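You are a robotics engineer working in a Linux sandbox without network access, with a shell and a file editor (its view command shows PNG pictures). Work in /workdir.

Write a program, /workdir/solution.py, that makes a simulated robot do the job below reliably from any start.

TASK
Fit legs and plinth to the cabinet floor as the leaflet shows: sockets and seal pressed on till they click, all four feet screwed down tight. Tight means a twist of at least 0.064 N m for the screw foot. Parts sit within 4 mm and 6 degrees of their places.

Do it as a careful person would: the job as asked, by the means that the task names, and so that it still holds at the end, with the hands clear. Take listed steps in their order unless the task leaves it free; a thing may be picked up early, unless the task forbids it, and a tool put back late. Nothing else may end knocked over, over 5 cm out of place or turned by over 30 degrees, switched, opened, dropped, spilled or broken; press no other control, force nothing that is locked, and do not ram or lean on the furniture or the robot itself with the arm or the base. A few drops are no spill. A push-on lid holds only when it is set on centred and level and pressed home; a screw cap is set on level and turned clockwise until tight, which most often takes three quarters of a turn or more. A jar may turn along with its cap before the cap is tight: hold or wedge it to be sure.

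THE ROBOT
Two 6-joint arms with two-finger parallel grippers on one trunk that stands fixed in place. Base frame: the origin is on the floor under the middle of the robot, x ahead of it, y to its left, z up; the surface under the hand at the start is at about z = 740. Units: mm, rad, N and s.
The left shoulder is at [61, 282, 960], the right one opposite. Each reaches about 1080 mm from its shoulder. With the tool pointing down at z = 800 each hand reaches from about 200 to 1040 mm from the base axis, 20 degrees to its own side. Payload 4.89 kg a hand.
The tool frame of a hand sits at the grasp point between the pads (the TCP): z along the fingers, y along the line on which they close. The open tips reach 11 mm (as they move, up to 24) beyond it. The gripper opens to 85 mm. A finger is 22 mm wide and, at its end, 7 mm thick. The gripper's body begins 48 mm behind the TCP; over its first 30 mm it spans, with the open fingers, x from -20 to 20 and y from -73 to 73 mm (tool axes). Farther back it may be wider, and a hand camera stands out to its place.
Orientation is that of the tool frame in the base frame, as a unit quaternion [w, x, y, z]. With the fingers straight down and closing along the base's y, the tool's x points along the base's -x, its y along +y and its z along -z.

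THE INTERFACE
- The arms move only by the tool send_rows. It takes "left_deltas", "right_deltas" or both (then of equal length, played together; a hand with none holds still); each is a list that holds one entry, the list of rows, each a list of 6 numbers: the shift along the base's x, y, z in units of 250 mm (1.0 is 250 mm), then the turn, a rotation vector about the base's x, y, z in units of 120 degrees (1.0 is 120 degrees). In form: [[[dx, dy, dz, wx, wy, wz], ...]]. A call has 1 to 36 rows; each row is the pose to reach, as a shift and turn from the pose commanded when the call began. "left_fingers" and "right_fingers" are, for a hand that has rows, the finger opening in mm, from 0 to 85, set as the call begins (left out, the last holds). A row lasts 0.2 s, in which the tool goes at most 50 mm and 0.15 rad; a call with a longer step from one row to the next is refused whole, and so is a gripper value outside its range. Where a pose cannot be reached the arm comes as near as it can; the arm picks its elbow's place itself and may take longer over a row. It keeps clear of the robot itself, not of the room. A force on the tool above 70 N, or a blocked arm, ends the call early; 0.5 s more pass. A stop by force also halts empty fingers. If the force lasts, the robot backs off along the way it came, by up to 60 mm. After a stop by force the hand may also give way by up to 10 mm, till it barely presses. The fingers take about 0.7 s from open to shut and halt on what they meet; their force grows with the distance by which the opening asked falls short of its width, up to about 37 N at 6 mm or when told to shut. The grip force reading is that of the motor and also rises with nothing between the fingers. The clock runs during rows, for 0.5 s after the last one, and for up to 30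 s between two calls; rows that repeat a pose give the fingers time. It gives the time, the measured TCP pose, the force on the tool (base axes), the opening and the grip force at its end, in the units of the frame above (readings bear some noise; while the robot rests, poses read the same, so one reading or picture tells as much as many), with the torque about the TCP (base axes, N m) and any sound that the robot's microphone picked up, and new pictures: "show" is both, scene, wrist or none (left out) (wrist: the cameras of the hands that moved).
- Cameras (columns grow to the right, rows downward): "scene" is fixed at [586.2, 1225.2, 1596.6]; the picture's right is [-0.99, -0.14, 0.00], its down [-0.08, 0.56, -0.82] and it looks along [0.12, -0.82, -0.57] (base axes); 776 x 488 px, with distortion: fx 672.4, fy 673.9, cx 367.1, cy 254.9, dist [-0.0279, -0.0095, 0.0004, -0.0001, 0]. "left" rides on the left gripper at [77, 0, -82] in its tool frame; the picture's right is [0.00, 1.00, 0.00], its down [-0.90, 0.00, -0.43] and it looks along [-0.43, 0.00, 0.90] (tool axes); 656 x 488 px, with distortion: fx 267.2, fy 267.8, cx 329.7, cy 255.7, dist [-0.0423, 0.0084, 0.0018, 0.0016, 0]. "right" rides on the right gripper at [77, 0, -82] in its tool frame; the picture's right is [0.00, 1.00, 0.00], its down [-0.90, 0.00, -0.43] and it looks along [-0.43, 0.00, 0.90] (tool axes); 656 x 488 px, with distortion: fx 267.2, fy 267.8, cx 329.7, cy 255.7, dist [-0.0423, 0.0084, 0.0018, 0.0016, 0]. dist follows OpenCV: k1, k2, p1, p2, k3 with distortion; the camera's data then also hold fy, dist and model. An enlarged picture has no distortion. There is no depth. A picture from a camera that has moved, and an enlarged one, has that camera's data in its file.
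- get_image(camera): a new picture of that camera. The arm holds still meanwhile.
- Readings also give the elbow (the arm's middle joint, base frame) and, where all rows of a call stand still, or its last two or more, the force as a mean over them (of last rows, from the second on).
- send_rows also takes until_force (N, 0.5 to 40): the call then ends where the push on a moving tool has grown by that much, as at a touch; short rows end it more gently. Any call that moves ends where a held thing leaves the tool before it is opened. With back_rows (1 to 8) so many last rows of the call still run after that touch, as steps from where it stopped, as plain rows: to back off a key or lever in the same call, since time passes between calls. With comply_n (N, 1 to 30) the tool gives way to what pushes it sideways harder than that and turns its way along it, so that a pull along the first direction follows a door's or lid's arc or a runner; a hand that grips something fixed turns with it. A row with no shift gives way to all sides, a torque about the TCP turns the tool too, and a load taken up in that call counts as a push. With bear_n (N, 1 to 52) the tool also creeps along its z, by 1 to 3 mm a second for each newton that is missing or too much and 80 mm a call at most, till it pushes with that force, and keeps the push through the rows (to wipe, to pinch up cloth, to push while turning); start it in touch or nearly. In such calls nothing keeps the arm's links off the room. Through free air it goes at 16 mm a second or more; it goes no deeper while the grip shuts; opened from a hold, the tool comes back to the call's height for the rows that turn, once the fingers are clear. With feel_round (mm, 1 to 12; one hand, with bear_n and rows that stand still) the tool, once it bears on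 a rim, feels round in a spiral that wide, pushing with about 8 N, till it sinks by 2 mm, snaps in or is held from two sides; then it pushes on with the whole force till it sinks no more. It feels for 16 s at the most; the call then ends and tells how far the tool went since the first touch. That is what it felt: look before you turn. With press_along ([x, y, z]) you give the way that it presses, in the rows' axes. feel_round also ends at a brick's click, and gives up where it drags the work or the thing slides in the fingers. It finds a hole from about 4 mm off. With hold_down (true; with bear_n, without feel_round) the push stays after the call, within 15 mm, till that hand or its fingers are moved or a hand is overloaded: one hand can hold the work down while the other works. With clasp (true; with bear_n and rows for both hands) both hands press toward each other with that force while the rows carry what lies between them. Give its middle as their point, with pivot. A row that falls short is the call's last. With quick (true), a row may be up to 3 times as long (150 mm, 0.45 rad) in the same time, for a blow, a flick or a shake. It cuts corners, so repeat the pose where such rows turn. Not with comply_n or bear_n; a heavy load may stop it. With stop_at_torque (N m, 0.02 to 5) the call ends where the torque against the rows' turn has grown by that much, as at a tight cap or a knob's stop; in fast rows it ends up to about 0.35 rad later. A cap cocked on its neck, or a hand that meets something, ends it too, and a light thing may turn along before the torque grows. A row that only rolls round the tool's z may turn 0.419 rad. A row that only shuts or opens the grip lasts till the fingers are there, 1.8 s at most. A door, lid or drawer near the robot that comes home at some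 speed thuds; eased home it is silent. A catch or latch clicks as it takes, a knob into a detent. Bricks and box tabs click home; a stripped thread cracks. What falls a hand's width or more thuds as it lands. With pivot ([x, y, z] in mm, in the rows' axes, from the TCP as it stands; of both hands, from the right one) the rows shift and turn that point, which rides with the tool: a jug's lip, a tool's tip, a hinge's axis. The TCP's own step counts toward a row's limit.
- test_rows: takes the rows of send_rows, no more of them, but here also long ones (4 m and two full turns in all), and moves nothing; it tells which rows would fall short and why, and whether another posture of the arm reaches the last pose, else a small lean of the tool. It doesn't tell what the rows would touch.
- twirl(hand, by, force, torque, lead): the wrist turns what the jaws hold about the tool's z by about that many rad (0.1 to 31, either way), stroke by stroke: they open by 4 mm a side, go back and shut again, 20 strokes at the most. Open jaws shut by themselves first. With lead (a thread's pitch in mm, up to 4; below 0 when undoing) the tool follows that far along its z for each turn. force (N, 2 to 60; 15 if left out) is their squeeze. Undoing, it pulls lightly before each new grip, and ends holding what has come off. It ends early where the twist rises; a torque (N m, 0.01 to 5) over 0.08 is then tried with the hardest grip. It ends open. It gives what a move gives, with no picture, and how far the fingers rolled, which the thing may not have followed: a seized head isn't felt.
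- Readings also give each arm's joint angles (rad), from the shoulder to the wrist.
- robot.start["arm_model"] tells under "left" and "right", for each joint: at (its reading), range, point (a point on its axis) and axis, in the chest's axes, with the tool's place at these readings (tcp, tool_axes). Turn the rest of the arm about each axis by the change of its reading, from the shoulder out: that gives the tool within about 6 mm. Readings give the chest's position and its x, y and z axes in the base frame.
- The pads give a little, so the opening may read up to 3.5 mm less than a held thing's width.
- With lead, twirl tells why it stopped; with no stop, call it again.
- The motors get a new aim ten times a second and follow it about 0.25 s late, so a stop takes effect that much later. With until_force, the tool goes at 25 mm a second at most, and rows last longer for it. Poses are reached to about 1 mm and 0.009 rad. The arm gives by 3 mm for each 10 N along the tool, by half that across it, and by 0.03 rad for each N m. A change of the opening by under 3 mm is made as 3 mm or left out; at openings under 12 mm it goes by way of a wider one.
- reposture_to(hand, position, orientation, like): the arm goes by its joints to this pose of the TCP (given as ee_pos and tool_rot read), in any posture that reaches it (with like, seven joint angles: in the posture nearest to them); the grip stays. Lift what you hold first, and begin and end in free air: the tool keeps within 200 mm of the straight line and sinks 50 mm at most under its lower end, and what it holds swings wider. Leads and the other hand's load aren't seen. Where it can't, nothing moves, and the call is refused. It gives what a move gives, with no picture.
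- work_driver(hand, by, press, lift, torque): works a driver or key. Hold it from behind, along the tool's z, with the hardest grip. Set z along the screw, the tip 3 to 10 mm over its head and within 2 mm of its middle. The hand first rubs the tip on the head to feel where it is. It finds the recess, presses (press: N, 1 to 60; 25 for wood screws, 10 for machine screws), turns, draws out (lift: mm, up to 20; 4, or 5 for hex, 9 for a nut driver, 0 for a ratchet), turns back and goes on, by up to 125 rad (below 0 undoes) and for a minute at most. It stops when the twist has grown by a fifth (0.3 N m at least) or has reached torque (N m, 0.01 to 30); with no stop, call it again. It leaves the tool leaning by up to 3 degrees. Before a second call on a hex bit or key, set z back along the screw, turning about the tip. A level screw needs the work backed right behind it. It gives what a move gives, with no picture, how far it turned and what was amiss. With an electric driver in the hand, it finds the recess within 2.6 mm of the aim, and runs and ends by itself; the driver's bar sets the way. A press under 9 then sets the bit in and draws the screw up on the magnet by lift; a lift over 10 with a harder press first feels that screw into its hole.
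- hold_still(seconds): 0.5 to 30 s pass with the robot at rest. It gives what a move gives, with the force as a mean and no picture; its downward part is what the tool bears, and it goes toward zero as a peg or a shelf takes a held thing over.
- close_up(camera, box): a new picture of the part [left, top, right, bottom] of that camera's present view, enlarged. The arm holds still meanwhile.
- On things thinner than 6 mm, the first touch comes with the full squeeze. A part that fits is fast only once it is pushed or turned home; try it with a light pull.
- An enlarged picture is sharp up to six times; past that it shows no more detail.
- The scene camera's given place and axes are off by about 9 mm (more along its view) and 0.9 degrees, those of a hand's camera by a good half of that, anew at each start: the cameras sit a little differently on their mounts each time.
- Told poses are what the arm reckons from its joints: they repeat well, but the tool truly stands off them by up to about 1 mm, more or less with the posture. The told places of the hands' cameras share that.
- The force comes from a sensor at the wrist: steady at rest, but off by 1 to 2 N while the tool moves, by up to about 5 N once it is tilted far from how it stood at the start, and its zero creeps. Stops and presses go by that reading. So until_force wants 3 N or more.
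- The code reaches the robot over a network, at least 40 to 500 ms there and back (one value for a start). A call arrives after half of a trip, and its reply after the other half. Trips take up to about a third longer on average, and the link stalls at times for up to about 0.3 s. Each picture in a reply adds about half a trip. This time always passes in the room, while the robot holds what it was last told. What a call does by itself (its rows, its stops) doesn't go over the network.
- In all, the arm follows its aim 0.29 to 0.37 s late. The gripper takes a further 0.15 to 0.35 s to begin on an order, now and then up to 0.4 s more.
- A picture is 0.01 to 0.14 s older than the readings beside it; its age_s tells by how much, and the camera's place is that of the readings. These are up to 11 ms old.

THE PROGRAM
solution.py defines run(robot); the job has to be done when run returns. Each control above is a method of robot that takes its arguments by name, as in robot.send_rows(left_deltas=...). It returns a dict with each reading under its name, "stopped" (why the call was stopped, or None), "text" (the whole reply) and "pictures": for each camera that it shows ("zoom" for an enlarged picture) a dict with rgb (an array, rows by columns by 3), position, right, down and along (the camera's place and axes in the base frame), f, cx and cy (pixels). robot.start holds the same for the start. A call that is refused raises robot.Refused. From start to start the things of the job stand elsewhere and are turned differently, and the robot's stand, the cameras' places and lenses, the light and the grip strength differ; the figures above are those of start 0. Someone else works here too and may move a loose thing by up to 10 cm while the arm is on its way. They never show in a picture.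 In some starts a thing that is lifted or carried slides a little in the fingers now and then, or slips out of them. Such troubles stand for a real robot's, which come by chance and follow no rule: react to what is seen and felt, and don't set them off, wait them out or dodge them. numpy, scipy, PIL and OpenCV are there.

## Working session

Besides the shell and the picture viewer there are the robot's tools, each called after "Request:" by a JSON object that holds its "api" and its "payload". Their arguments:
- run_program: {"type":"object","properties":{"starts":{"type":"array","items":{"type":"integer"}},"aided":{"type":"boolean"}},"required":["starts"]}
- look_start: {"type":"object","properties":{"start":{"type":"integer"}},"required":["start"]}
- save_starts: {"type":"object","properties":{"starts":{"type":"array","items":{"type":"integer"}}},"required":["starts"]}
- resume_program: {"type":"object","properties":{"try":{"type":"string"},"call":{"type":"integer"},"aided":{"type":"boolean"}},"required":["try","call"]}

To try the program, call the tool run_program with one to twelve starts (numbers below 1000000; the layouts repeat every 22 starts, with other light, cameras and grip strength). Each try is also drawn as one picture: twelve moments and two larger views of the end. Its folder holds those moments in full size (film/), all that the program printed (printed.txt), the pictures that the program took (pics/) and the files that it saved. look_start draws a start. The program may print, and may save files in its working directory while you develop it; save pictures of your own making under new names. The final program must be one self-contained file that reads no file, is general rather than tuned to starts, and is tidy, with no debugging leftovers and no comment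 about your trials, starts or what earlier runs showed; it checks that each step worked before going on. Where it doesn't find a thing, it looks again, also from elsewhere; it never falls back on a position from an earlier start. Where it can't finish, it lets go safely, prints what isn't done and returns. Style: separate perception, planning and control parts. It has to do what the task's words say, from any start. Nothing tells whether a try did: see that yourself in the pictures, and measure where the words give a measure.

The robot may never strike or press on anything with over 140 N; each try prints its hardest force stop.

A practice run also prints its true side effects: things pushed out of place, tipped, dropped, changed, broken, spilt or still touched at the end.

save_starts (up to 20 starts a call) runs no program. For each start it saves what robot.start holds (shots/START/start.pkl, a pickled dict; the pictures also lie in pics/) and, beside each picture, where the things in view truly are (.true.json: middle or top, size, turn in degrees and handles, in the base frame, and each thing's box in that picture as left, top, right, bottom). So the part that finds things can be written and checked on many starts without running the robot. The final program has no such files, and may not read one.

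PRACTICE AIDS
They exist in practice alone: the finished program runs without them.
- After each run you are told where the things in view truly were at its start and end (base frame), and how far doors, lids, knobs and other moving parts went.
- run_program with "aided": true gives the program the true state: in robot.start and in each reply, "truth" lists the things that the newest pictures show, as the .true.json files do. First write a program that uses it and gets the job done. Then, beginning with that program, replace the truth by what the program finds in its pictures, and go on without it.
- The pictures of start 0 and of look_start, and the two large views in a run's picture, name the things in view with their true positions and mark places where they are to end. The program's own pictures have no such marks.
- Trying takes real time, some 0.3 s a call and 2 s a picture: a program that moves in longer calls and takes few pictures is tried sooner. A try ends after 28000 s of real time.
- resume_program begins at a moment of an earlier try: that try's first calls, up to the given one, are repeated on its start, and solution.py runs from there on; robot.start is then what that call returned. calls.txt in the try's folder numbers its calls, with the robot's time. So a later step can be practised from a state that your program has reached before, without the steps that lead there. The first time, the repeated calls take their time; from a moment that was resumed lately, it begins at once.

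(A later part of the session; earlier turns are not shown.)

```bash
cd /workdir; sed -n 1,420p src/b_perception.py
```

```text
# ======================================================================================
# Perception
# ======================================================================================

def camera_pose(picture):
    pose = shift(*picture["position"])
    axes = np.array([picture["right"], picture["down"], picture["along"]]).T
    pose[:3, :3] = Rotation.from_matrix(axes).as_matrix()
    return pose


class View:
    """A picture freed of distortion, with its camera's place and what blocks its sight."""

    def __init__(self, picture, correction=np.eye(4), blockers=Solids()):
        self.f, self.centre = picture["f"], np.array([picture["cx"], picture["cy"]])
        self.rgb = np.ascontiguousarray(picture["rgb"])
        self.size = np.array(self.rgb.shape[1::-1])
        self.told, self.blockers = camera_pose(picture), blockers
        self.pose = self.told @ correction
        self.tray = None  # the colour in which it shows the tray, once that is worked out
        if "dist" in picture:
            (cx, cy), f = self.centre, self.f
            given, wanted = (np.array([[f, 0, cx], [0, fy, cy], [0, 0, 1.0]])
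                             for fy in (picture.get("fy", f), f))
            maps = cv2.initUndistortRectifyMap(given, np.array(picture["dist"], float), None,
                                               wanted, tuple(self.size), cv2.CV_32FC1)
            self.rgb = cv2.remap(self.rgb, *maps, cv2.INTER_CUBIC, borderMode=cv2.BORDER_REPLICATE)

    @property
    def eye(self):
        return self.pose[:3, 3]

    def correct(self, correction):
        self.pose = self.told @ correction
        self.__dict__.pop("blind", None)

    def project(self, points):
        """Pixel places and depths of points."""
        local = (points - self.eye) @ self.pose[:3, :3]
        depth = local[..., 2]
        return local[..., :2] * (self.f / np.maximum(depth, 2.0))[..., None] + self.centre, depth

    def on_plane(self, pixels, plane):
        """Where the rays through pixels meet the xy plane of a pose, in that pose's frame."""
        camera = inv(plane) @ self.pose
        rays = np.c_[(pixels - self.centre) / self.f, np.ones(len(pixels))] @ camera[:3, :3].T
        return camera[:3, 3] - rays * (camera[2, 3] / rays[:, 2:])

    def frames(self, pixels, depth, margin=0.0):
        return ((pixels > margin) & (pixels < self.size - 1 - margin)).all(-1) & (depth > 20)

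    def silhouette(self, solids):
        mask = np.zeros(self.rgb.shape[:2], np.uint8)
        for corners in solids.corners():
            pixels, depth = self.project(corners)
            if depth.min() > 0:
                outline = cv2.convexHull(np.rint(pixels.clip(-9e3, 9e3) * 8).astype(np.int32))
                cv2.fillConvexPoly(mask, outline, 1, shift=3)
        return mask > 0

    def blind(self):
        return self.silhouette(self.blockers.grown(1.5))

    @functools.lru_cache(maxsize=10)
    def slopes(self):
        """The structure tensor of the picture, with colour counting more than brightness."""
        root = np.sqrt(self.rgb.astype(np.float32) + 4)
        mixed = cv2.GaussianBlur(2 * root - 1.2 * root.mean(2, keepdims=True), (0, 0), 0.7)
        dx, dy = (cv2.Scharr(mixed, -1, *order, scale=1 / 32) for order in ((1, 0), (0, 1)))
        return np.dstack([(dx * dx - dy * dy).mean(2), 2 * (dx * dy).mean(2)])

    def edges_across(self, pixels, normals, reach):
        """Offsets (px) and strengths (0 to 1) of the best edges along each normal."""
        offsets = np.arange(-reach - 1, reach + 2)
        places = (pixels[:, None] + offsets[:, None] * normals[:, None]).astype(np.float32)
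        tensor = cv2.remap(self.slopes(), places, None, cv2.INTER_LINEAR)
        nx, ny = normals.T[..., None]
        slope = np.sqrt(np.maximum(tensor[..., 0] * (nx * nx - ny * ny)
                                   + tensor[..., 1] * 2 * nx * ny, 0))
        before, here, after = slope[:, :-2], slope[:, 1:-1], slope[:, 2:]
        peaks = np.where((here > before) & (here >= after), here, 0)
        fine = offsets[1:-1] + (before - after) / np.minimum(2 * (before + after - 2 * here), -1e-6)
        best = np.argsort(-peaks / (1 + np.abs(offsets[1:-1]) / reach), axis=1)[:, :4]
        fine, peaks = (np.take_along_axis(values, best, 1) for values in (fine, peaks))
        return np.where(peaks > 0, fine, 0), peaks ** 2 / (peaks ** 2 + 0.2 ** 2)

    def read(self, image, points):
        """The values of a per-pixel image at points, and which of the points are in sight."""
        matrix = inv(self.pose)[:3].astype(np.float32)
        x, y, z = matrix[:, :3] @ points.T.astype(np.float32) + matrix[:, 3:]
        scale = np.float32(self.f) / np.maximum(z, 2)
        (cx, cy), (width, height) = (self.centre + 0.5).tolist(), self.size.tolist()
        column, row = (x * scale + cx).astype(np.int32), (y * scale + cy).astype(np.int32)
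        sight = (column > 0) & (column < width) & (row > 0) & (row < height) & (z > 20)
        index = np.where(sight, row * width + column, 0)
        return image.reshape(-1, *image.shape[2:])[index], sight & ~self.blind.ravel()[index]


def dark_spots(view):
    """Centres of the small dark spots on bright ground in a picture."""
    grey = cv2.cvtColor(view.rgb, cv2.COLOR_RGB2GRAY).astype(np.float32) + 1
    ground = cv2.morphologyEx(grey, cv2.MORPH_CLOSE,
                              cv2.getStructuringElement(cv2.MORPH_ELLIPSE, (25, 25)))
    shade = grey / ground
    _, _, stats, _ = cv2.connectedComponentsWithStats((shade < 0.7).astype(np.uint8))
    bright, spots = 0.7 * np.percentile(grey, 98), []
    for x, y, width, height, area in stats[1:]:
        patch = np.s_[y - 2:y + height + 2, x - 2:x + width + 2]
        if (5 < area < 400 and area > 0.5 * width * height and min(x, y) >= 2
                and np.percentile(grey[patch], 80) > bright and not view.blind[patch].any()):
            row, column = ndimage.center_of_mass(np.clip((0.92 - shade[patch]) / 0.4, 0, 1))
            spots.append((x - 2 + column, y - 2 + row))
    return np.reshape(spots, (-1, 2))


def match_holes(view, floor):
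    """The floor's holes that a picture shows: their places on the floor and in the picture."""
    spots = dark_spots(view)
    places = view.on_plane(spots, floor)
    near = (np.abs(places[:, :2]) < (150, 190)).all(1)
    spots, places = spots[near], places[near]
    best = np.empty((0, 3)), np.empty((0, 2))
    for angle, place, hole in itertools.product((0, -7, 7, -14, 14), places, HOLES):
        if norm(place - hole) < 60:
            holes = apply(turn("z", angle), HOLES - hole) + place
            gaps = norm(places[None] - holes[:, None], axis=2)
            found = gaps.min(1) < 13
            if found.sum() > max(len(best[0]), 4):
                best = HOLES[found], spots[gaps.argmin(1)[found]]
    return best


def calibrate(views, floor):
    """How a hand's camera truly sits and where the floor lies, from pictures of its holes."""
    matches = [(view, *match_holes(view, floor)) for view in views]
    matches = [match for match in matches if len(match[1])]
    if len(matches) < 3:
        return None

    def unpack(x):
        return (shift(*x[:3]) @ spin(x[3:6] / 1e3),
                floor @ shift(*x[6:9]) @ spin([0, 0, x[9] / 1e3]))

    def errors(x):
        correction, pose = unpack(x)
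        found = [x[:6] / (50, 50, 50, 100, 100, 100)]
        for view, holes, spots in matches:
            view.pose = view.told @ correction
            found.append((view.project(apply(pose, holes))[0] - spots).ravel())
        return np.concatenate(found)

    rough = optimize.least_squares(errors, np.zeros(10), loss="soft_l1")
    fine = optimize.least_squares(errors, rough.x, loss="cauchy", f_scale=0.4)
    return unpack(fine.x) if np.median(np.abs(errors(fine.x))) < 0.5 else None


@dataclass
class Fit:
    """A pose found in pictures; quality is the share of the expected edges that show there."""
    pose: np.ndarray
    quality: float
    samples: int

    @property
    def merit(self):
        """Grows with each edge sample that shows, and falls with each that does not."""
        return (self.quality - 0.25) * self.samples


def edge_evidence(shape, pose, view, others, reach):
    """For each edge sample in sight: its pixel shift per twist, and the edges found near it."""
    outline = shape.outline(apply(inv(pose), view.eye[None])[0])
    points, ways = apply(pose, outline[:, :3]), outline[:, 3:] @ pose[:3, :3].T
    pixels, depth = view.project(points)
    keep = view.frames(pixels, depth, 4)
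    if keep.any():
        hiders = shape.solids.grown(-0.7).moved(pose) + view.blockers + others
        keep[keep] = ~hiders.hide(points[keep], view.eye)
    across = np.cross(points - view.eye, ways)
    keep &= norm(across, axis=1) > 0.25 * norm(points - view.eye, axis=1)
    if not keep.any():
        return None
    points, pixels, depth, across = points[keep], pixels[keep], depth[keep], across[keep]
    normals = (across @ view.pose[:3, :3])[:, :2]
    length = norm(normals, axis=1, keepdims=True)
    gain = across / length * (view.f / depth[:, None])
    jacobian = np.c_[gain, np.cross(points - apply(pose, shape.middle[None]), gain)]
    span = max(3, int(reach * view.f / depth.mean() + 1))
    return jacobian, *view.edges_across(pixels, normals / length, span)


def fit_edges(shape, guess, views, others=Solids(), reaches=(5, 3, 1.5), slack=(10, 0.3)):
    """Draw a shape's edges onto those of the pictures.

    The reaches (mm) are how far each round searches. The slack is how far the guess may be off,
    in mm and rad, as one pair or for each of the six freedoms in the base axes.
    """
    stiffness = np.diag(1 / np.repeat(slack, 6 // len(slack)) ** 2)
    pose, moved = guess, np.zeros(6)
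    for reach in reaches:
        found = [edge_evidence(shape, pose, view, others, reach) for view in views]
        found = [evidence for evidence in found if evidence]
        if not found:
            return Fit(guess, 0.0, 0)
        jacobian, offsets, strengths = map(np.concatenate, zip(*found))
        scale = norm(jacobian[:, :3], axis=1, keepdims=True)
        twist = np.zeros(6)
        for share in (0.6, 0.5, 0.4, 0.3, 0.25, 0.2, 0.2, 0.2):
            spread = np.maximum(share * reach * scale, 0.6)
            errors = offsets - (jacobian @ twist)[:, None]
            belief = strengths * np.exp(-0.5 * (errors / spread) ** 2)
            weights = belief / (belief.sum(1, keepdims=True) + 0.25) / spread ** 2 / 8
            twist = np.linalg.solve((jacobian.T * weights.sum(1)) @ jacobian + stiffness,
                                    jacobian.T @ (weights * offsets).sum(1) - stiffness @ moved)
        moved += twist
        pose = nudge(pose, twist, apply(pose, shape.middle[None])[0])
    errors = (offsets - (jacobian @ twist)[:, None]) / np.maximum(0.6 * scale, 0.8)
    return Fit(pose, (strengths * np.exp(-0.5 * errors ** 2)).max(1).mean(), len(offsets))


def floor_guesses(view, height):
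    """Poses of the floor that put its holes on the dark spots of a picture, best first."""
    places, guesses = view.on_plane(dark_spots(view), shift(z=height)), []
    spans = norm(places[:, None] - places, axis=2)
    for first, second in itertools.permutations(HOLES, 2):
        way = second - first
        for i, j in np.argwhere(np.triu(np.abs(spans / norm(way) - 1) < 0.06)):
            seen = places[j] - places[i]
            yaw = np.arctan2(np.cross(way, seen)[2], way @ seen)
            pose = shift(*places[i]) @ spin(yaw * UP) @ shift(*-first)
            misses = norm(apply(pose, HOLES)[:, None] - places, axis=2).min(1)
            guesses.append((np.minimum(misses, 12).mean(), shift(z=height) @ pose))
    distinct = []
    for _, pose in sorted(guesses, key=lambda guess: guess[0]):
        if len(distinct) < 24 and all(norm(pose - other) > 15 for other in distinct):
            distinct.append(pose)
    return distinct


def find_floor(views, height):
    """The rough pose of the cabinet floor, from its holes, its outline and its stripe."""
    fits = [fit_edges(FLOOR, guess, [view], reaches=(10, 6, 4, 2), slack=(20, 0.05))
            for view in views for guess in floor_guesses(view, height)]
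    fit = max(fits, key=lambda fit: fit.merit, default=None)
    log("floor", [f"{f.merit:3.0f}:{f.quality:.2f}/{heading(f.pose):.0f}" for f in fits])  # DEV
    if fit and fit.quality > 0.72 and fit.samples > 50:
        return shift(*fit.pose[:2, 3], height) @ turn("z", heading(fit.pose))
    return None


def ramp(values, low, high):
    return np.clip((values - low) / (high - low), 0, 1)


def tray_colour(view, floor):
    """The logarithm of the wooden tray's colour in a picture, or None if too little shows."""
    places = grid(np.arange(-160, 161, 10), np.r_[-440:-170:10, 180:441:10], [TRAY_Z])
    colours, sight = view.read(view.rgb, apply(floor, places))
    colours = np.log(colours[sight] + 6.0)
    if len(colours) < 40:
        return None
    warmth = colours[:, 0] - colours[:, 2]
    return np.median(colours[warmth >= np.percentile(warmth, 25)], axis=0)


def tones_of(view):
    """Maps of how surely each pixel of a view shows wood, red, blue or white.

    Colours are taken relative to the tray's, which cancels the camera's cast and exposure.
    """
    colour = np.log(cv2.GaussianBlur(view.rgb.astype(np.float32), (0, 0), 0.7) + 6)
    r, g, b = cv2.split(colour - view.tray.astype(np.float32))
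    red = ramp(r - 2 * g + b, 0.2, 0.45)
    wood = ramp(r - b, -0.37, -0.25) * (1 - red) * ramp(g, -1.3, -0.9)
    return {"red": red, "wood": wood, "blue": ramp(r - b, -0.52, -0.64),
            "white": ramp(g, 0.5, 0.75) * (1 - wood), "pale": ramp(g, 0.1, 0.5) * (1 - wood)}


def find_leaflet(views, floor):
    """The pose of the leaflet, which leans on its stand beyond the floor's stripe."""
    slope = turn("y", -60)
    rim = square_edge(0, 297, -210, 210, 0, 45)
    inner, outer = (apply(slope, rim[:, :3] + by * np.cross(rim[:, 3:], UP)) for by in (-9, 9))
    best = floor @ shift(250, 0, BENCH_Z + 5)
    for moves in (grid(np.arange(-110, 111, 12), np.arange(-380, 381, 12), np.arange(-28, 29, 4)),
                  grid(np.arange(-12, 13, 3), np.arange(-12, 13, 3), np.arange(-4, 5, 1))):
        turns = {angle: turn("z", angle) for angle in set(moves[:, 2])}
        poses = np.array([turns[angle] for angle in moves[:, 2]])
        poses[:, :2, 3] = moves[:, :2]
        poses = best @ poses
        total, count = np.zeros((2, len(poses)))
        for view in views:
            pale = tones_of(view)["pale"]
            for pair in zip(inner, outer):
                (a, sight_a), (b, sight_b) = (view.read(pale, apply(poses, point[None])[:, 0])
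                                              for point in pair)
                total += (a - b) * sight_a * sight_b
                count += sight_a & sight_b
        best = poses[np.argmax(total / (count + 100))]
    fit = fit_edges(LEAFLET, best, views, reaches=(8, 4, 2), slack=(20, 20, 1, 0.01, 0.01, 0.1))
    return fit.pose if fit.quality > 0.3 else None


def emptiness(view, tone, floor, known):
    """Per pixel: how surely no thing of this tone lies along its ray, and how much that tells."""
    tones = tones_of(view)
    panel = view.silhouette(FLOOR.solids.moved(floor))
    bare = np.maximum(tones["wood"], tones["white"] * panel)
    empty = {"grey": bare, "red": 1 - tones["red"], "white": 1 - tones["white"],
             "blue": np.maximum(bare, 0.6 * (1 - tones["blue"]))}[tone]
    coarse = grid(*(np.arange(0, size, 4) + 1.5 for size in view.size))
    ground = view.on_plane(coarse, floor @ shift(z=BENCH_Z))
    ahead = view.project(apply(floor @ shift(z=BENCH_Z), ground))[1] > 0
    bench = ahead & (BENCH.distance(ground + UP * BENCH_Z) < 0.1)
    bench = cv2.resize(bench.reshape(-1, len(range(0, view.size[1], 4))).T.astype(np.uint8),
                       tuple(view.size), interpolation=cv2.INTER_NEAREST)
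    telling = (bench > 0) & ~view.silhouette(known) | (tone in ("red", "blue"))
    return np.dstack([empty, np.maximum(empty, telling)])


def portions(count, size=10000):
    """Slices by which to work through a long array in little memory."""
    return [slice(first, first + size) for first in range(0, count, size)]


class Hull:
    """The room that things of one tone may fill, carved out of a block by many pictures."""

    STEP = 4.0

    def __init__(self, tone, views, floor, region, known):
        low, high = region
        self.frame, self.tone, self.views, self.known = floor @ shift(*low), tone, views, known
        axes = [np.arange(0, size, self.STEP, np.float32) for size in np.subtract(high, low)]
        points = apply(self.frame.astype(np.float32), grid(*axes))
        fill, cells = np.zeros(len(points), np.float32), np.arange(len(points), dtype=np.int32)
        votes = np.zeros((len(points), 2), np.float32)
        for number, view in enumerate(views):
            empty = emptiness(view, tone, floor, known)
            for part in portions(len(points)):
                vote, sight = view.read(empty, points[part])
                away = np.square(points[part] - view.eye.astype(np.float32)) @ np.ones(3, np.float32)
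                votes[part] += vote * (sight * ramp(away, 800 ** 2, 400 ** 2))[:, None]
            if number % 2:
                left = votes[:, 0] < 1.2 + 0.45 * votes[:, 1]
                points, cells, votes = points[left], cells[left], votes[left]
        share = ramp((votes[:, 0] + 0.8) / (votes[:, 1] + 1.4), 0.5, 0.22)
        points, cells, share = points[share > 0], cells[share > 0], share[share > 0]
        solids = known + (BENCH + TRAY).moved(floor)
        for part in portions(len(points)):
            fill[cells[part]] = share[part] * (solids.distance(points[part]) > 1.5)
        self.fill = fill.reshape([len(axis) for axis in axes])

    def clear(self, solids):
        cells = np.argwhere(self.fill > 0)
        for part in portions(len(cells)):
            taken = solids.distance(apply(self.frame, cells[part] * self.STEP)) < 3
            self.fill[tuple(cells[part][taken].T)] = 0

    def proposals(self, shape, places, each):
        """For each of the most likely places, poses in which a shape fills the hull well."""
        if shape.radius > 100:
            return self.long_proposals(shape)
        turns, inside, shell = template(shape)
        margin = int(shape.radius / self.STEP) + 6
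        fill = np.pad(np.uint8(self.fill * 255), margin)
        strides, flat = np.array(fill.strides, np.int32), fill.ravel()
        inside, shell = (np.rint(p / self.STEP).astype(np.int32) @ strides for p in (inside, shell))

        def scores(cell, which=slice(None)):
            index = np.int32((cell + margin) @ strides)
            return flat[index + inside[which]].mean(1) - 0.7 * flat[index + shell[which]].mean(1)

        thick = ndimage.uniform_filter(self.fill, 5 if shape.tone == "grey" else 7)[::2, ::2, ::2]
        cells = 2 * np.argwhere(thick > (0.5 if shape.tone == "grey" else 0.07))
        rough = np.array([scores(cell, slice(None, None, 1 + len(turns) // 300)).max()
                          for cell in cells])
        found = []
        while len(cells) and len(found) < places and rough.max() > 30:
            around = cells[rough.argmax()] + grid(*[(-1, 0, 1)] * 3)
            fine = np.array([scores(cell) for cell in around])
            poses = []
            for k in np.argsort(-fine.max(0) - 20 * turns[:, 2, 2] ** 9)[:25 * each]:
                pose = self.frame @ shift(*around[fine[:, k].argmax()] * self.STEP) @ turns[k]
                if len(poses) < each and all(shape.differs(pose, old)[1] > 28 for old in poses):
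                    poses.append(pose)
            found.append(poses)
            far = norm(cells - around[13], axis=1) * self.STEP > 24
            cells, rough = cells[far], rough[far]
        return found

    def long_proposals(self, shape):
        """Poses that lay a long shape along each large lump of the hull, and over its colour."""
        labels, count = ndimage.label(self.fill > 0.5, np.ones((3, 3, 3)))
        sizes = np.bincount(labels.ravel())[1:]
        poses = []
        for label in 1 + np.argsort(-sizes)[:3]:
            points = apply(self.frame, np.argwhere(labels == label) * self.STEP)
            if len(points) < 150:
                break
            _, axes = np.linalg.eigh(np.cov(points.T))
            frame = np.eye(4)
            level = np.cross(UP, axes[:, 2]) / norm(np.cross(UP, axes[:, 2]))
            frame[:3, :3] = np.array([axes[:, 2], level, np.cross(axes[:, 2], level)]).T
            local = points @ frame[:3, :3]
            frame[:3, 3] = frame[:3, :3] @ np.percentile(local, (2, 98), axis=0).mean(0)
            laid = [frame @ shift(y=aside) @ turn("x", roll) @ shift(z=-shape.middle[2])
                    for aside in (0, -13, 13) for roll in (0, 90)]
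            views = best_views(self.views, frame[:3, 3])
            poses.append(laid + [fit_colour(shape, guess, views, self.known) for guess in laid[:2]])
        return poses


def fit_colour(shape, guess, views, known):
    """Move a shape until its main body covers as much of its colour as it can, and little else."""
    corners, gains = next(shape.solids.corners()), []
```

```bash
cd /workdir; sed -n 420,680p src/b_perception.py
```

```text
    corners, gains = next(shape.solids.corners()), []
    for view in views:
        colour = tones_of(view)[shape.tone]
        gain = colour - (1 - colour) * ~(view.blind | view.silhouette(known))
        gains.append(cv2.resize(gain, None, fx=0.5, fy=0.5, interpolation=cv2.INTER_AREA))

    def cover(pose):
        total = 0.0
        for view, gain in zip(views, gains):
            pixels = view.project(apply(pose, corners))[0].clip(-2e3, 2e3)
            outline = cv2.convexHull(np.rint(pixels * 4 - 2).astype(np.int32))
            mask = cv2.fillConvexPoly(np.zeros(gain.shape, np.uint8), outline, 1, shift=3)
            total += cv2.mean(gain, mask)[0] * cv2.countNonZero(mask)
        return total

    best = cover(guess), guess
    moves = np.r_[np.eye(6), -np.eye(6)] * (1, 1, 1, 1 / 60, 1 / 150, 1 / 150)
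    for step in np.repeat((16, 8, 4, 2), 5):
        for move in step * moves:
            pose = best[1] @ nudge(np.eye(4), move, corners.mean(0))
            best = max(best, (cover(pose), pose), key=lambda pair: pair[0])
    return best[1]


@functools.lru_cache(maxsize=None)
def template(shape):
    """Turns of a shape about its centre, with points inside it and just around it for each."""
    step = 12 if shape is TUBE else 18
    rolls = [0] if shape.round else np.arange(0, 360 / shape.folds, step)
    turns = np.array([
        turn("z", bearing) @ turn("y", tilt) @ turn("z", roll - bearing)
        for tilt in np.linspace(0, 180, 2 * round(90 / step) + 1)
        for bearing in np.linspace(0, 360, max(1, round(360 * np.sin(np.radians(tilt)) / step)),
                                   endpoint=False)
        for roll in rolls])
    points = shape.middle + np.random.default_rng(0).uniform(-1, 1, (20000, 3)) * shape.radius
    depth = np.maximum(shape.solids.distance(points), -shape.bore.distance(points))
    turns = turns @ shift(*-points[depth < 0].mean(0))
    ways = np.array([(turn("z", 137.5 * i) @ turn("y", rise))[:3, 0]
                     for i, rise in enumerate(np.linspace(-35, 25, 70))])
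    corners = apply(turns, np.concatenate(list(shape.solids.corners())))
    rim = np.stack([corners[np.arange(len(turns)), (corners @ way).argmax(1)] for way in ways], 1)
    return turns, apply(turns, points[(depth < -1) & (depth > -7)][:70]), rim + 4 * ways


def best_views(views, point, count=8):
    """The views that show a point largest."""
    seeing = [view for view in views if view.read(view.blind, point[None])[1][0]]
    return sorted(seeing, key=lambda view: norm(view.eye - point) / view.f)[:count]


def levelled(shape, pose):
    """The pose turned about its middle, till the axis that is most nearly upright is quite so."""
    axis = pose[:3, np.abs(pose[2, :3]).argmax()]
    righting = Rotation.align_vectors(UP, axis * np.sign(axis[2]))[0].as_rotvec()
    return nudge(pose, np.r_[0, 0, 0, righting], shape.centre(pose))


def best_fit(shape, guesses, views, others):
    """The best fit from rough guesses, and from the turned poses that it is easily taken for."""
    middle, rounds = shape.centre(guesses[0]), (11, 7, 4, 2.5, 1.5)
    views, others = best_views(views, middle), others.near(middle, shape.radius + 60)
    best = max((fit_edges(shape, guess, views, others, rounds) for guess in guesses),
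               key=lambda fit: fit.merit)
    if best.quality < 0.24:
        return best
    rivals = [best] + [fit_edges(shape, best.pose @ twist, views, others, (6, 3, 1.5))
                       for twist in shape.lookalikes]
    rivals += [fit_edges(shape, levelled(shape, fit.pose), views, others, rounds[1:],
                         (10, 10, 10, 0.005, 0.005, 0.3))
               for fit in sorted(rivals, key=lambda fit: -fit.merit)[:4]]
    return max(rivals, key=lambda fit: fit.quality * fit.samples ** 0.25)


def find_things(wanted, views, floor, region, known):
    """Find things in a region of the floor's frame; wanted is a list of their shapes.

    Clear cases are taken first, and what is left is searched for with more and more care.
    """
    wanted, found = list(wanted), []
    fixed = (BENCH + TRAY + FIXTURES + FLOOR.solids).grown(-1).moved(floor)
    panel = box(-142, 142, -162, 162, -18, 12).moved(floor)
    for tone in ("blue", "white", "red", "grey"):
        hull = None
        for each, least in ((1, 0.5), (4, 0.45), (12, 0.42), (36, 0.36)):
            shapes = [shape for shape in dict.fromkeys(wanted) if shape.tone == tone]
            if not shapes:
                break
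            hull = hull or Hull(tone, views, floor, region,
                                known + panel if tone == "white" else known)
            fits = [(shape, best_fit(shape, guesses, views, known + fixed)) for shape in shapes
                    for guesses in hull.proposals(shape, wanted.count(shape) + min(2 + each // 2, 8), each)]
            for shape, fit in sorted(fits, key=lambda pair: -pair[1].merit):
                skin = apply(fit.pose, shape.skin)
                clash = (known.distance(skin) < 0) | (fixed.distance(skin) < -3)
                rests = (known + fixed).distance(skin).min() < 6
                if shape in wanted and fit.quality > least and clash.mean() < 0.06 and rests:
                    wanted.remove(shape)
                    found.append(Thing(shape, fit.pose))
                    log('  found', shape.name, shape.centre(fit.pose).round(1), f'lean {lean(fit.pose):.0f} q {fit.quality:.2f}')  # DEV
                    known += shape.solids.moved(fit.pose)
                    hull.clear(shape.solids.moved(fit.pose))
    return found


@dataclass(eq=False)
class Thing:
    """A part of the kit, or another thing in the room."""
    shape: Shape
    pose: np.ndarray
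    seat: int = None      # the number of the seat that it has been fitted to
    fast: bool = False    # it has snapped in or is screwed down
    jammed: bool = False  # it sits on a seat, but does not go home

    @property
    def centre(self):
        return self.shape.centre(self.pose)

    @property
    def skin(self):
        return apply(self.pose, self.shape.skin)

    @property
    def solids(self):
        return self.shape.solids.moved(self.pose)


class Scene:
    """Where things are believed to be."""

    REGION = (-215, -600, -30), (330, 600, 130)

    def __init__(self, floor):
        self.floor = Thing(FLOOR, floor)
        self.leaflet = None
        self.things = []
        self.missed = []  # places where a thing has been looked for in vain

    def loose(self, shape=None):
        return [thing for thing in self.things
                if thing.seat is None and shape in (None, thing.shape)]

    def fitted(self):
        return [thing for thing in self.things if thing.seat is not None]

    def missing(self):
        """The shapes of the parts whose place is not known."""
        return [shape for shape, seats in SEATS.items()
                for _ in seats[sum(thing.shape is shape for thing in self.things):]]

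    def vacant(self):
        """The seats that are still to be filled, in the leaflet's order."""
        filled = [(thing.shape, thing.seat) for thing in self.fitted()]
        return [(shape, number) for shape, seats in SEATS.items() for number in range(len(seats))
                if (shape, number) not in filled]

    def seat(self, shape, number):
        return self.floor.pose @ SEATS[shape][number]

    def rise_over_seat(self, thing, number):
        """How high a thing is over a seat; infinite if it is not in line with it."""
        seat = self.seat(thing.shape, number)
        offset = thing.centre - thing.shape.centre(seat)
        in_line = norm(offset[:2]) < 6 and thing.shape.differs(thing.pose, seat)[1] < 6
        return offset[2] if in_line and offset[2] > -5 else np.inf

    def marks(self, shape, number):
        """The hosts of a part, each with those of its edge points that lie where the part enters."""
        zone = JOINTS[shape].zone.moved(self.seat(shape, number))
        edges = [(host, apply(host.pose, host.shape.edges[:, :3]))
                 for host in [self.floor] + self.fitted()]
        found = [(host, points[zone.distance(points) < 0]) for host, points in edges]
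        return [(host, points) for host, points in found if len(points)]

    def furniture(self):
        """What stands fixed, or the room in which the leaflet may stand while it is not found."""
        fixed = (BENCH + TRAY + FIXTURES).moved(self.floor.pose)
        if self.leaflet:
            return fixed + self.leaflet.solids
        return fixed + box(200, 495, -600, 600, -90, 240).moved(self.floor.pose)

    def obstacles(self, but=None):
        return self.furniture() + joined(thing.solids for thing in [self.floor] + self.things
                                         if thing is not but)

    def headroom(self):
        """The room in which a thing may stand unseen, and which an empty hand keeps out of."""
        return box(-400, 700, -800, 800, -400, 112).moved(self.floor.pose)

    def refit(self, thing, views, slack, guesses=(), reaches=((3, 1.5, 1), (7, 4, 2, 1.5, 1))):
        """Fit a thing anew, near to where it is believed to be or to other guesses."""
        others = self.obstacles(thing).near(thing.centre, thing.shape.radius + 150).grown(-1)
        fits = [fit_edges(thing.shape, guess, views, others, rounds, slack)
                for guess in (thing.pose, *guesses) for rounds in reaches]
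        return max(fits, key=lambda fit: fit.quality * fit.samples ** 0.15 + 0.05 * (fit is fits[0]))

    def gone(self, things, views):
        """Those of the things that near views should show in their places, but do not."""
        gone = []
        for thing in things:
            near = [view for view in best_views(views, thing.centre)
                    if norm(view.eye - thing.centre) < 440]
            fit = self.refit(thing, near, (1.5, 0.03),
                             reaches=[(3, 1.5) if thing.seat is None else (6, 3, 1.5)])
            doubted = any(norm(thing.centre - place) < 4 for place in self.missed)
            if fit.samples > 60 and fit.quality < 0.45: log("   watch", thing.shape.name, thing.seat, thing.centre.round(), f"{fit.quality:.2f}/{fit.samples}")  # DEV
            if fit.samples > 60 and fit.quality < 0.25 and not doubted:
                gone.append(thing)
        return gone

    def forget(self, thing):
        self.things.remove(thing)
        self.missed.append(thing.centre)

    def follow_floor(self, views):
        """The tray lies loose; if it has been shifted, the floor and its parts have gone along."""
        floor, views = self.floor, best_views(views, self.floor.centre, 6)
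        slack, reaches = (30, 30, 0.05, 1e-4, 1e-4, 0.1), [(14, 8, 4, 2)]
        fit = self.refit(floor, views, slack, reaches=reaches)
        log(f"  floor q {fit.quality:.2f}/{fit.samples}", diff(FLOOR, floor.pose, fit.pose))  # DEV
        if fit.quality < 0.35:
            around = [floor.pose @ shift(x, y) @ turn("z", yaw)
                      for x, y, yaw in grid(range(-48, 49, 16), range(-48, 49, 16), (-6, 0, 6))]
            fit = self.refit(floor, views, slack, around, reaches)
            log(f"  floor q {fit.quality:.2f}/{fit.samples}", diff(FLOOR, floor.pose, fit.pose))  # DEV
        shifted = norm(floor.skin - apply(fit.pose, FLOOR.skin), axis=1).max() > 5
        if shifted and fit.quality > 0.38 and fit.samples > 150:
            move = fit.pose @ inv(floor.pose)
            for thing in [floor] + self.fitted():
                thing.pose = move @ thing.pose

    def find_seated(self, views):
        """A part that is nowhere else to be found may sit on the seat that is next in turn."""
        for shape, number in self.vacant()[:1]:
            thing = Thing(shape, self.seat(shape, number))
            if shape in self.missing() and all(norm(thing.centre - other.centre) > 20
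                                               for other in self.loose(shape)):
                fit = self.refit(thing, best_views(views, thing.centre), (2, 0.03),
                                 [shift(z=rise) @ thing.pose for rise in (5, 10, 15)])
                log(f"  seated? {shape.name} q {fit.quality:.2f}/{fit.samples}", diff(shape, thing.pose, fit.pose))  # DEV
                if fit.quality > 0.5:
                    self.things.append(Thing(shape, fit.pose))

    def discover(self, views):
        """Bring the scene up to date with pictures taken from many sides."""
        floor = self.floor.pose
        for view in views:
            view.tray = tray_colour(view, floor)
        views = [view for view in views if view.tray is not None]
        if not self.leaflet:
            pose = find_leaflet(views, floor)
            self.leaflet = None if pose is None else Thing(LEAFLET, pose)
        for thing in self.gone([thing for thing in self.things if not thing.fast], views):
            self.forget(thing)
        known = joined(thing.solids for thing in [self.leaflet, *self.things] if thing)
        self.things += find_things(self.missing(), views, floor, self.REGION, known)
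        self.find_seated(views)
```

```bash
cd /workdir; cat src/c_planning.py
```

```text
# ======================================================================================
# Planning
# ======================================================================================

class Load:
    """What moves with a hand: the hand itself and maybe a thing that it holds."""

    def __init__(self, gap, shape=None, grasp=None):
        self.points = hand_skin(round(gap))
        if shape:
            self.points = np.r_[self.points, apply(inv(grasp), shape.skin)]
        self.middle = (self.points.min(0) + self.points.max(0)) / 2
        self.radius = norm(self.points - self.middle, axis=1).max()

    def gaps(self, pose, obstacles):
        """How far it stays from each obstacle; from those far off, at least that far."""
        gaps = obstacles.distances(apply(pose, self.middle[None]))[:, 0] - self.radius
        near = gaps < 25
        gaps[near] = obstacles.only(near).distances(apply(pose, self.points)).min(1)
        return gaps

    def clearance(self, pose, obstacles):
        return self.gaps(pose, obstacles).min()


def arm_gaps(kinematics, joints, obstacles):
    centres, radii = kinematics.balls(joints)
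    return (obstacles.distances(centres) - radii).min(1)


def vantage(mount, target, bearing, slant, distance):
    """The tool pose from which its camera sees a target above the fingers.

    The camera looks toward the bearing, slanted from straight down by that many degrees.
    """
    tool = turn("z", bearing) @ turn("y", 17 - slant) @ FINGERS_DOWN
    sight = (turn("z", bearing) @ turn("y", -slant))[:3, :3] @ -UP
    tool[:3, 3] = target - distance * sight - tool[:3, :3] @ mount[:3, 3]
    return tool


def joint_line(kinematics, a, b):
    """Joint angles along a straight move of the joints, a quarter of a fast row apart."""
    shares = np.linspace(0, 1, 13)
    poses = [kinematics.chain(a + share * (b - a))[0] for share in shares]
    steps = [max(norm(q[:3, 3] - p[:3, 3]) / 10.5, norm(turn_between(p, q)) / 0.034, 1e-6)
             for p, q in zip(poses, poses[1:])]
    done = np.r_[0, np.cumsum(steps)]
    return a + np.outer(np.interp(spaced(0, done[-1], 1), done, shares), b - a)


def raised(kinematics, pose, height):
    """The pose lifted to a height, and drawn in as far as the arm's reach needs."""
    inward = (kinematics.base - pose[:3, 3]) * (1, 1, 0)
    for back in range(0, 200, 10):
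        lifted = shift(*(back * inward / norm(inward) + (height - pose[2, 3]) * UP)) @ pose
        if kinematics.solve(lifted)[1] > 2:
            return lifted
    return pose


def plan_path(kinematics, start, goal, load, obstacles, berth=0.5):
    """Tool poses, one to a row, from the present joint angles to a goal, each with its clearance.

    The path is as low as the obstacles allow, and its rows are shorter where it is tight. It
    dwells at its corners, as the arm lags behind and would cut them.
    """
    def gaps(joints):
        pose = kinematics.chain(joints)[0]
        return pose, np.minimum(load.gaps(pose, obstacles),
                                arm_gaps(kinematics, joints, obstacles) + 14)

    end, room = kinematics.solve(goal)
    if room < 0 or gaps(end)[1].min() < berth:
        return None
    ends = gaps(start), gaps(end)

    def leg(a, b, margin):
        steps, rows, i = joint_line(kinematics, a, b), [], 0
        while True:
            pose, free = gaps(steps[i])
            needs = [gap - 2 + margin / 100 * norm(pose[:3, 3] - at[:3, 3]) for at, gap in ends]
            if (free < np.minimum(margin, np.minimum(*needs))).any():
                return None
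            rows.append((pose, free.min()))
            if i == len(steps) - 1:
                return rows + rows[-1:] * (len(steps) > 2)
            i = min(i + int(np.clip(free.min() / 5, 1, 4)), len(steps) - 1)

    first = ends[0][0]
    top = max(first[2, 3], goal[2, 3])
    routes = [[]] + [[raised(kinematics, pose, top + rise) for pose in (first, goal)]
                     for rise in (0, 30, 60, 100, 150, 210, 280)]
    routes = [[start, *(kinematics.solve(via)[0] for via in vias), end] for vias in routes]
    for margin, corners in itertools.product((26, 16, 8, 2), routes):
        legs = list(itertools.takewhile(
            bool, (leg(a, b, margin) for a, b in zip(corners, corners[1:]))))
        if len(legs) == len(corners) - 1:
            return sum(legs, [])[1:-1] + [(goal, ends[1][1].min())]
    return None


def above(kinematics, tool, load, room):
    """A pose over the given one in which a load is clear of the room's top."""
    height = apply(room.frames[0], room.halves * UP)[0, 2] + 18
    rise = max(height - apply(tool, load.points)[:, 2].min(), 0)
    return raised(kinematics, tool, tool[2, 3] + rise)


APPROACH = 55.0  # how far a hand comes in along its fingers, and goes away
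LIFT = 45.0      # how far a thing is lifted straight up
REGRASP = 5.0    # the cost of setting a thing down and taking it anew

# Where the fingers may pinch: the point, the directions about z in which they may close, the
# width there, how far the tips may go beyond the point (best first), and a cost.
ALL_ROUND = range(0, 360, 15)
GRIP_SITES = {
    SOCKET: [((0, 0, 18), ALL_ROUND, 44, (11, 6), 0.0), ((0, 0, 22), ALL_ROUND, 44, (6,), 0.5),
             ((0, 0, 2.5), (0, 180), 50, (12, 6), 2.0), ((0, 0, 2.5), (90, 270), 66, (12, 6), 2.0)],
    TUBE: [((0, 0, 64), ALL_ROUND, 32, (18, 12, 7), 0.0), ((0, 0, 84), ALL_ROUND, 32, (12,), 1.5),
           ((0, 0, 36), ALL_ROUND, 32, (10,), 1.5), ((0, 0, 25), ALL_ROUND, 32, (7,), 3.5),
           ((0, 0, 7), range(0, 360, 90), 22, (7,), 3.5)],
    CLIP: [((0, 0, 7), ALL_ROUND, 42, (5.3, 2.4), 0.0)],
    FOOT: [((0, 0, 29), ALL_ROUND, 54, (14, 7), 0.0), ((0, 0, 12), ALL_ROUND, 40, (9,), 1.0)],
    BOARD: [((x, 0, 95), (0, 180), 16, (18,), (x / 30) ** 2) for x in range(-80, 81, 20)],
    SEAL: [((x, 0, 7), (0, 180), 23, (9, 5.3, 2.4), (x / 30) ** 2) for x in range(-80, 81, 20)],
}
TILTS = [0, 180] + [side * tilt for side in (-1, 1)
                    for tilt in (*range(10, 61, 10), *range(75, 180, 15))]


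@dataclass
class Grasps:
    """The ways to hold a shape: tool poses in its frame, the widths gripped and their costs."""
    poses: np.ndarray
    widths: np.ndarray
    costs: np.ndarray


@functools.lru_cache(maxsize=None)
def grasps_of(shape):
    found = []
    for point, directions, width, depths, cost in GRIP_SITES[shape]:
        hand, skin = hand_solids(width + 3), np.r_[hand_skin(width + 3), hand_skin(width + 18)]
        for tilt, (rank, depth) in itertools.product(TILTS, enumerate(depths)):
            # A shallow grip of a slanted hand takes the thing near the pads' leading corners.
            aside = 6 * np.sign(round(np.sin(np.radians(2 * tilt)), 2)) * (depth < 6.5)
            slanted = (turn("y", tilt) @ FINGERS_DOWN
                       @ shift(aside, 0, depth - finger_reach(width)))
            for direction in directions:
                pose = shift(*point) @ turn("z", direction) @ slanted
                if (shape.solids.distance(apply(pose, skin)).min() > 1
                        and hand.distance(apply(inv(pose), shape.skin)).min() > 1):
                    blinding = ramp(shape.solids.distance(apply(pose, LENS[None]))[0], 42, 18)
                    found.append((pose, width, cost + 0.5 * rank + 6 * blinding))
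    return Grasps(*map(np.array, zip(*found)))


class Station:
    """A pose of a thing, with what it costs each arm to hold it there by each of its grasps."""

    def __init__(self, arms, shape, pose, obstacles, rise=LIFT, extra=0.0, seat=None, grasps=None):
        self.arms, self.pose, self.rise, self.seat = arms, pose, rise, seat
        self.obstacles, self.near = obstacles, obstacles.near(shape.centre(pose), 330)
        self.grasps = grasps or grasps_of(shape)
        self.tools = pose @ self.grasps.poses
        self.costs = np.full((len(arms), len(self.tools)), np.inf)
        down = self.tools[:, 2, 2] < 0.1
        tools = self.tools[down]
        stops = np.array([tools, shift(z=rise) @ tools, tools @ shift(z=-APPROACH)])
        for costs, arm in zip(self.costs, arms):
            joints, room = arm.kinematics.solve(stops)
            costs[down] = (np.where(room.min(0) > 1, 2 * ramp(room.min(0), 16, 1), np.inf)
                           + ((180 - lean(tools)) / 60) ** 2 + (joints[0, :, 5] / 3) ** 2)
        self.costs += extra
        self.crowding = functools.lru_cache(maxsize=None)(self.crowding)

    def crowding(self, grasp):
        """What it costs that the hand comes near other things, and how wide it may open."""
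        tool, width = self.tools[grasp], self.grasps.widths[grasp]

        def gaps(poses, opening):
            least = np.full(len(self.near.halves), np.inf)
            for pose in poses:
                if least.min() > 1:
                    points = apply(pose, hand_skin(opening))
                    least = np.minimum(least, self.near.distances(points).min(1))
            return least

        shares = np.array([0, 0.3, 0.65, 1])
        shut = gaps((shift(z=rise) @ tool for rise in self.rise * shares), width)
        for opening, cost in ((width + 18, 0), (width + 8, 2)) if shut.min() > 1 else ():
            wide = gaps((tool @ shift(z=-back) for back in APPROACH * shares), opening)
            if wide.min() > 1:
                return cost + ramp(np.minimum(shut, wide), 7, 1).sum(), opening
        self.costs[:, grasp] = np.inf
        return np.inf, None

    def surcharge(self, number, grasp):
        """The costs of an arm's grasp that take long to work out."""
        cost, _ = self.crowding(grasp)
        if cost < np.inf:
            kinematics = self.arms[number].kinematics
            joints, _ = kinematics.solve(self.tools[grasp])
            if arm_gaps(kinematics, joints, self.obstacles).min() < 4:
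                cost = self.costs[number, grasp] = np.inf
        return cost


@dataclass
class Transfer:
    """One arm takes a thing by one grasp and brings it to a station."""
    thing: Thing
    arm: object
    grasp: np.ndarray
    width: float
    openings: tuple  # of the fingers, before they take the thing and as they let it go
    lift: float
    end: Station
    cost: float
    aim: np.ndarray = None  # where the thing is to be let go, if that was measured beforehand


def transfer_bounds(start, ends):
    return np.array([end.costs for end in ends]) + start.costs + start.grasps.costs


def best_transfer(thing, start, ends, limit=np.inf):
    """The cheapest transfer from a station to any of the others, if one is under the limit."""
    bounds, best, patience = transfer_bounds(start, ends), None, 80
    for index in np.argsort(bounds, axis=None):
        which, number, grasp = np.unravel_index(index, bounds.shape)
        cost, patience = bounds[which, number, grasp], patience - (best is not None)
        if cost >= limit or not patience:
            break
        cost += start.surcharge(number, grasp)
        if cost < limit:
            cost += ends[which].surcharge(number, grasp)
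        if cost < limit:
            limit = cost
            best = Transfer(thing, start.arms[number], start.grasps.poses[grasp],
                            start.grasps.widths[grasp],
                            (start.crowding(grasp)[1], ends[which].crowding(grasp)[1]),
                            start.rise, ends[which], cost)
    return best


def start_station(arms, scene, thing):
    """The station where a thing lies; it is lifted until it is free of what it sits in or on."""
    obstacles = scene.obstacles(thing)
    free = (rise for rise in (LIFT, 70, 95) if obstacles.distance(thing.skin + (rise - 10) * UP).min() > -2)
    return Station(arms, thing.shape, thing.pose, obstacles, next(free, LIFT))


def seat_stations(arms, scene, shape, seat, obstacles):
    """The stations at which a part may be let go on a seat."""
    joint, grasps = JOINTS[shape], grasps_of(shape)
    extra = ((180 - lean(grasps.poses)) / joint.slant) ** 2
    if shape is TUBE:
        eye = (grasps.poses @ arms[0].mount)[:, :3, 3]
        extra += 8 * ramp(np.hypot(eye[:, 0], eye[:, 1]) / np.abs(eye[:, 2] - 24), 0.55, 0.3)
    return [Station(arms, shape, scene.seat(shape, seat) @ twin @ release, obstacles,
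                    joint.entry - release[2, 3] + 15, extra + cost, seat)
            for twin in shape.twins() for release, cost in joint.releases]


def resting_turns(thing):
    """The ways in which a thing rests on a level surface."""
    up = thing.pose[2, :3]
    rolls = [turn("z", roll - np.degrees(np.arctan2(up[1], up[0]))) for roll in range(0, 360, 90)]
    others = {SOCKET: [turn("x", 97), turn("x", -97)],
              TUBE: [turn("y", -90) @ roll for roll in rolls],
              FOOT: [turn("y", -74) @ roll for roll in rolls]}
    return [np.eye(4)] + (others.get(thing.shape, []) if lean(thing.pose) > 45 else [])


def resting_places(scene, thing, on_floor=True):
    """Poses in which a thing can be set down in the clear: left, right and on the floor."""
    shape, obstacles = thing.shape, scene.obstacles(thing)
    spots = grid(np.arange(-120, 121, 10.0), np.arange(-540, 541, 10.0), [0.0])
    side = np.abs(spots[:, 1])
    spots[:, 2] = np.select([side < 150, side < 445], [0, TRAY_Z], BENCH_Z)
    spots = spots[(np.abs(side - 150) > 50) & (np.abs(side - 445) > 50)]
    places = apply(scene.floor.pose, spots)
    merit = (sum(obstacles.distance(places + UP * height) for height in (40, 80, 120))
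             - 0.05 * spots[:, 0] - 0.02 * np.abs(spots[:, 1]))
    corners = np.concatenate(list(shape.solids.corners()))
    for zone in [spots[:, 1] > 150, spots[:, 1] < -150] + [spots[:, 2] == 0] * on_floor:
        place = places[zone][merit[zone].argmax()]
        near = obstacles.near(place, shape.radius + 40)
        for rest, yaw in itertools.product(resting_turns(thing), range(0, 360, 30)):
            pose = turn("z", heading(scene.floor.pose) + yaw) @ rest @ shift(*-shape.middle)
            pose = shift(*place - UP * apply(pose, corners)[:, 2].min()) @ pose
            skin = apply(pose, shape.skin)
            under = skin * (1, 1, 0) + UP * (place[2] - 1)
            if near.distance(skin + 10 * UP).min() > 9 and np.mean(near.distance(under) < 0) > 0.85:
                yield pose


def in_the_way(scene, shape, seat):
    """The loose things that lie on a seat or close beside it."""
    part = shape.solids.moved(scene.seat(shape, seat))
    return [thing for thing in scene.loose()
            if part.distance(thing.skin).min() < 20 and thing.centre[2] > scene.floor.pose[2, 3]]


def plan_clearing(arms, scene, thing):
    """A transfer that takes a thing out of the way."""
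    obstacles = scene.obstacles(thing)
    rests = [Station(arms, thing.shape, pose, obstacles)
             for pose in resting_places(scene, thing, on_floor=False)]
    return rests and best_transfer(thing, start_station(arms, scene, thing), rests)


def plan_rests(scene, transfer):
    """Stations at which a hand can set down what it holds, best first."""
    held = Grasps(transfer.grasp[None], np.array([transfer.width]), np.zeros(1))
    thing, obstacles = transfer.thing, scene.obstacles(transfer.thing)
    rests = [Station([transfer.arm], thing.shape, pose, obstacles, grasps=held)
             for pose in resting_places(scene, thing)]
    offers = [(rest.costs[0, 0] + rest.surcharge(0, 0), rest) for rest in rests
              if rest.costs[0, 0] < np.inf]
    return [rest for cost, rest in sorted(offers, key=lambda offer: offer[0]) if cost < np.inf]


def plan_transfer(arms, scene, shape, seat):
    """The next transfer toward a seat, for whichever loose part gets there most easily.

    It ends on the seat, or at a resting place from where a better grasp can be had.
    """
    blocking = in_the_way(scene, shape, seat)
    for thing in blocking:
        if thing.shape is not shape or len(blocking) > 1:
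            return plan_clearing(arms, scene, thing)
    things = blocking or scene.loose(shape)
    ends = seat_stations(arms, scene, shape, seat, scene.obstacles(*blocking))
    starts = [start_station(arms, scene, thing) for thing in things]
    best, limit = None, np.inf
    for thing, start in zip(things, starts):
        best = best_transfer(thing, start, ends, limit) or best
        limit = best.cost if best else limit
    for thing, start in zip(things, starts):
        if limit < REGRASP + 5:
            break
        obstacles = scene.obstacles(thing)
        rests = [Station(arms, thing.shape, pose, obstacles) for pose in resting_places(scene, thing)]
        detours = [30 + lean(rest.pose) / 5 if lean(rest.pose) < lean(thing.pose) - 30 else np.inf
                   for rest in rests]
        bounds = [transfer_bounds(start, [rest]).min() + REGRASP
                  + min(transfer_bounds(rest, ends).min(), detour)
                  for rest, detour in zip(rests, detours)]
        for k in np.argsort(bounds)[:40]:
            first = bounds[k] < limit and best_transfer(thing, start, [rests[k]], limit - REGRASP)
            if first:
                second = best_transfer(thing, rests[k], ends, limit - REGRASP - first.cost)
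                first.cost += REGRASP + (second.cost if second else detours[k])
                if first.cost < limit:
                    best, limit = first, first.cost
    return best


def plan_lookouts(arm, transfer, marks, obstacles):
    """Poses near the seat from which the camera sees the marks past what is held, best first."""
    shape, end = transfer.thing.shape, transfer.end
    hover = shift(z=end.rise) @ end.pose @ transfer.grasp
    hiders = (finger_solids(transfer.width + 4) + PALM
              + shape.solids.grown(3).moved(inv(transfer.grasp)))
    fixed = obstacles.near(marks.mean(0), 250).grown(-1.5)
    offers = []
    for offset in grid(np.arange(-80, 81, 20), np.arange(-80, 81, 20), (0, 20, 45)):
        tool = shift(*offset) @ hover
        if arm.kinematics.solve(tool)[1] > 2:
            view = arm.sight(tool)
            seen = (view.frames(*view.project(marks), 20)
                    & ~(hiders.moved(tool) + fixed).hide(marks, view.eye))
            offers.append((seen.mean() - norm(offset) / 400, tool))
    least = min(arm.load.clearance(hover, obstacles) - 1, 9)
    for _, tool in sorted(offers, key=lambda offer: -offer[0]):
        down = (arm.load.clearance(shift(z=rise) @ tool, obstacles) for rise in range(20, 81, 12))
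        over = (arm.load.clearance(blend(tool, hover, k / 4), obstacles) for k in range(4))
        if all(gap > 11 for gap in down) and all(gap > least for gap in over):
            yield tool


def plan_from_above(arms, point, pad, opening, obstacles):
    """The arm and the most upright tool pose that bring a point of the tool onto a given point.

    pad(slant) is that point in the tool's frame.
    """
    for slant in (*range(12), *range(15, 46, 5)):
        offers = []
        for arm in arms:
            way = point - arm.kinematics.base
            tool = (shift(*point) @ spin([0, 0, np.arctan2(way[1], way[0])]) @ turn("y", -slant)
                    @ FINGERS_DOWN @ shift(*-np.array(pad(slant))))
            room = arm.kinematics.solve(np.array([tool, shift(z=20) @ tool]))[1].min()
            if room > 1.5 and Load(opening).clearance(tool, obstacles) > 1:
                offers.append((room, arm, tool))
        if offers:
            return max(offers, key=lambda offer: offer[0])[1:]
    return None


def follow_marks(pose, marks, moved):
    """The pose shifted and turned on the level, as the marks have moved."""
    marks, moved = np.concatenate(marks), np.concatenate(moved)
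    a, b = marks - marks.mean(0), moved - moved.mean(0)
    yaw = np.arctan2(np.cross(a, b)[:, 2].sum(), (a * b)[:, :2].sum())
    return nudge(pose, np.r_[(moved - marks).mean(0)[:2], 0, 0, 0, yaw], marks.mean(0))
```

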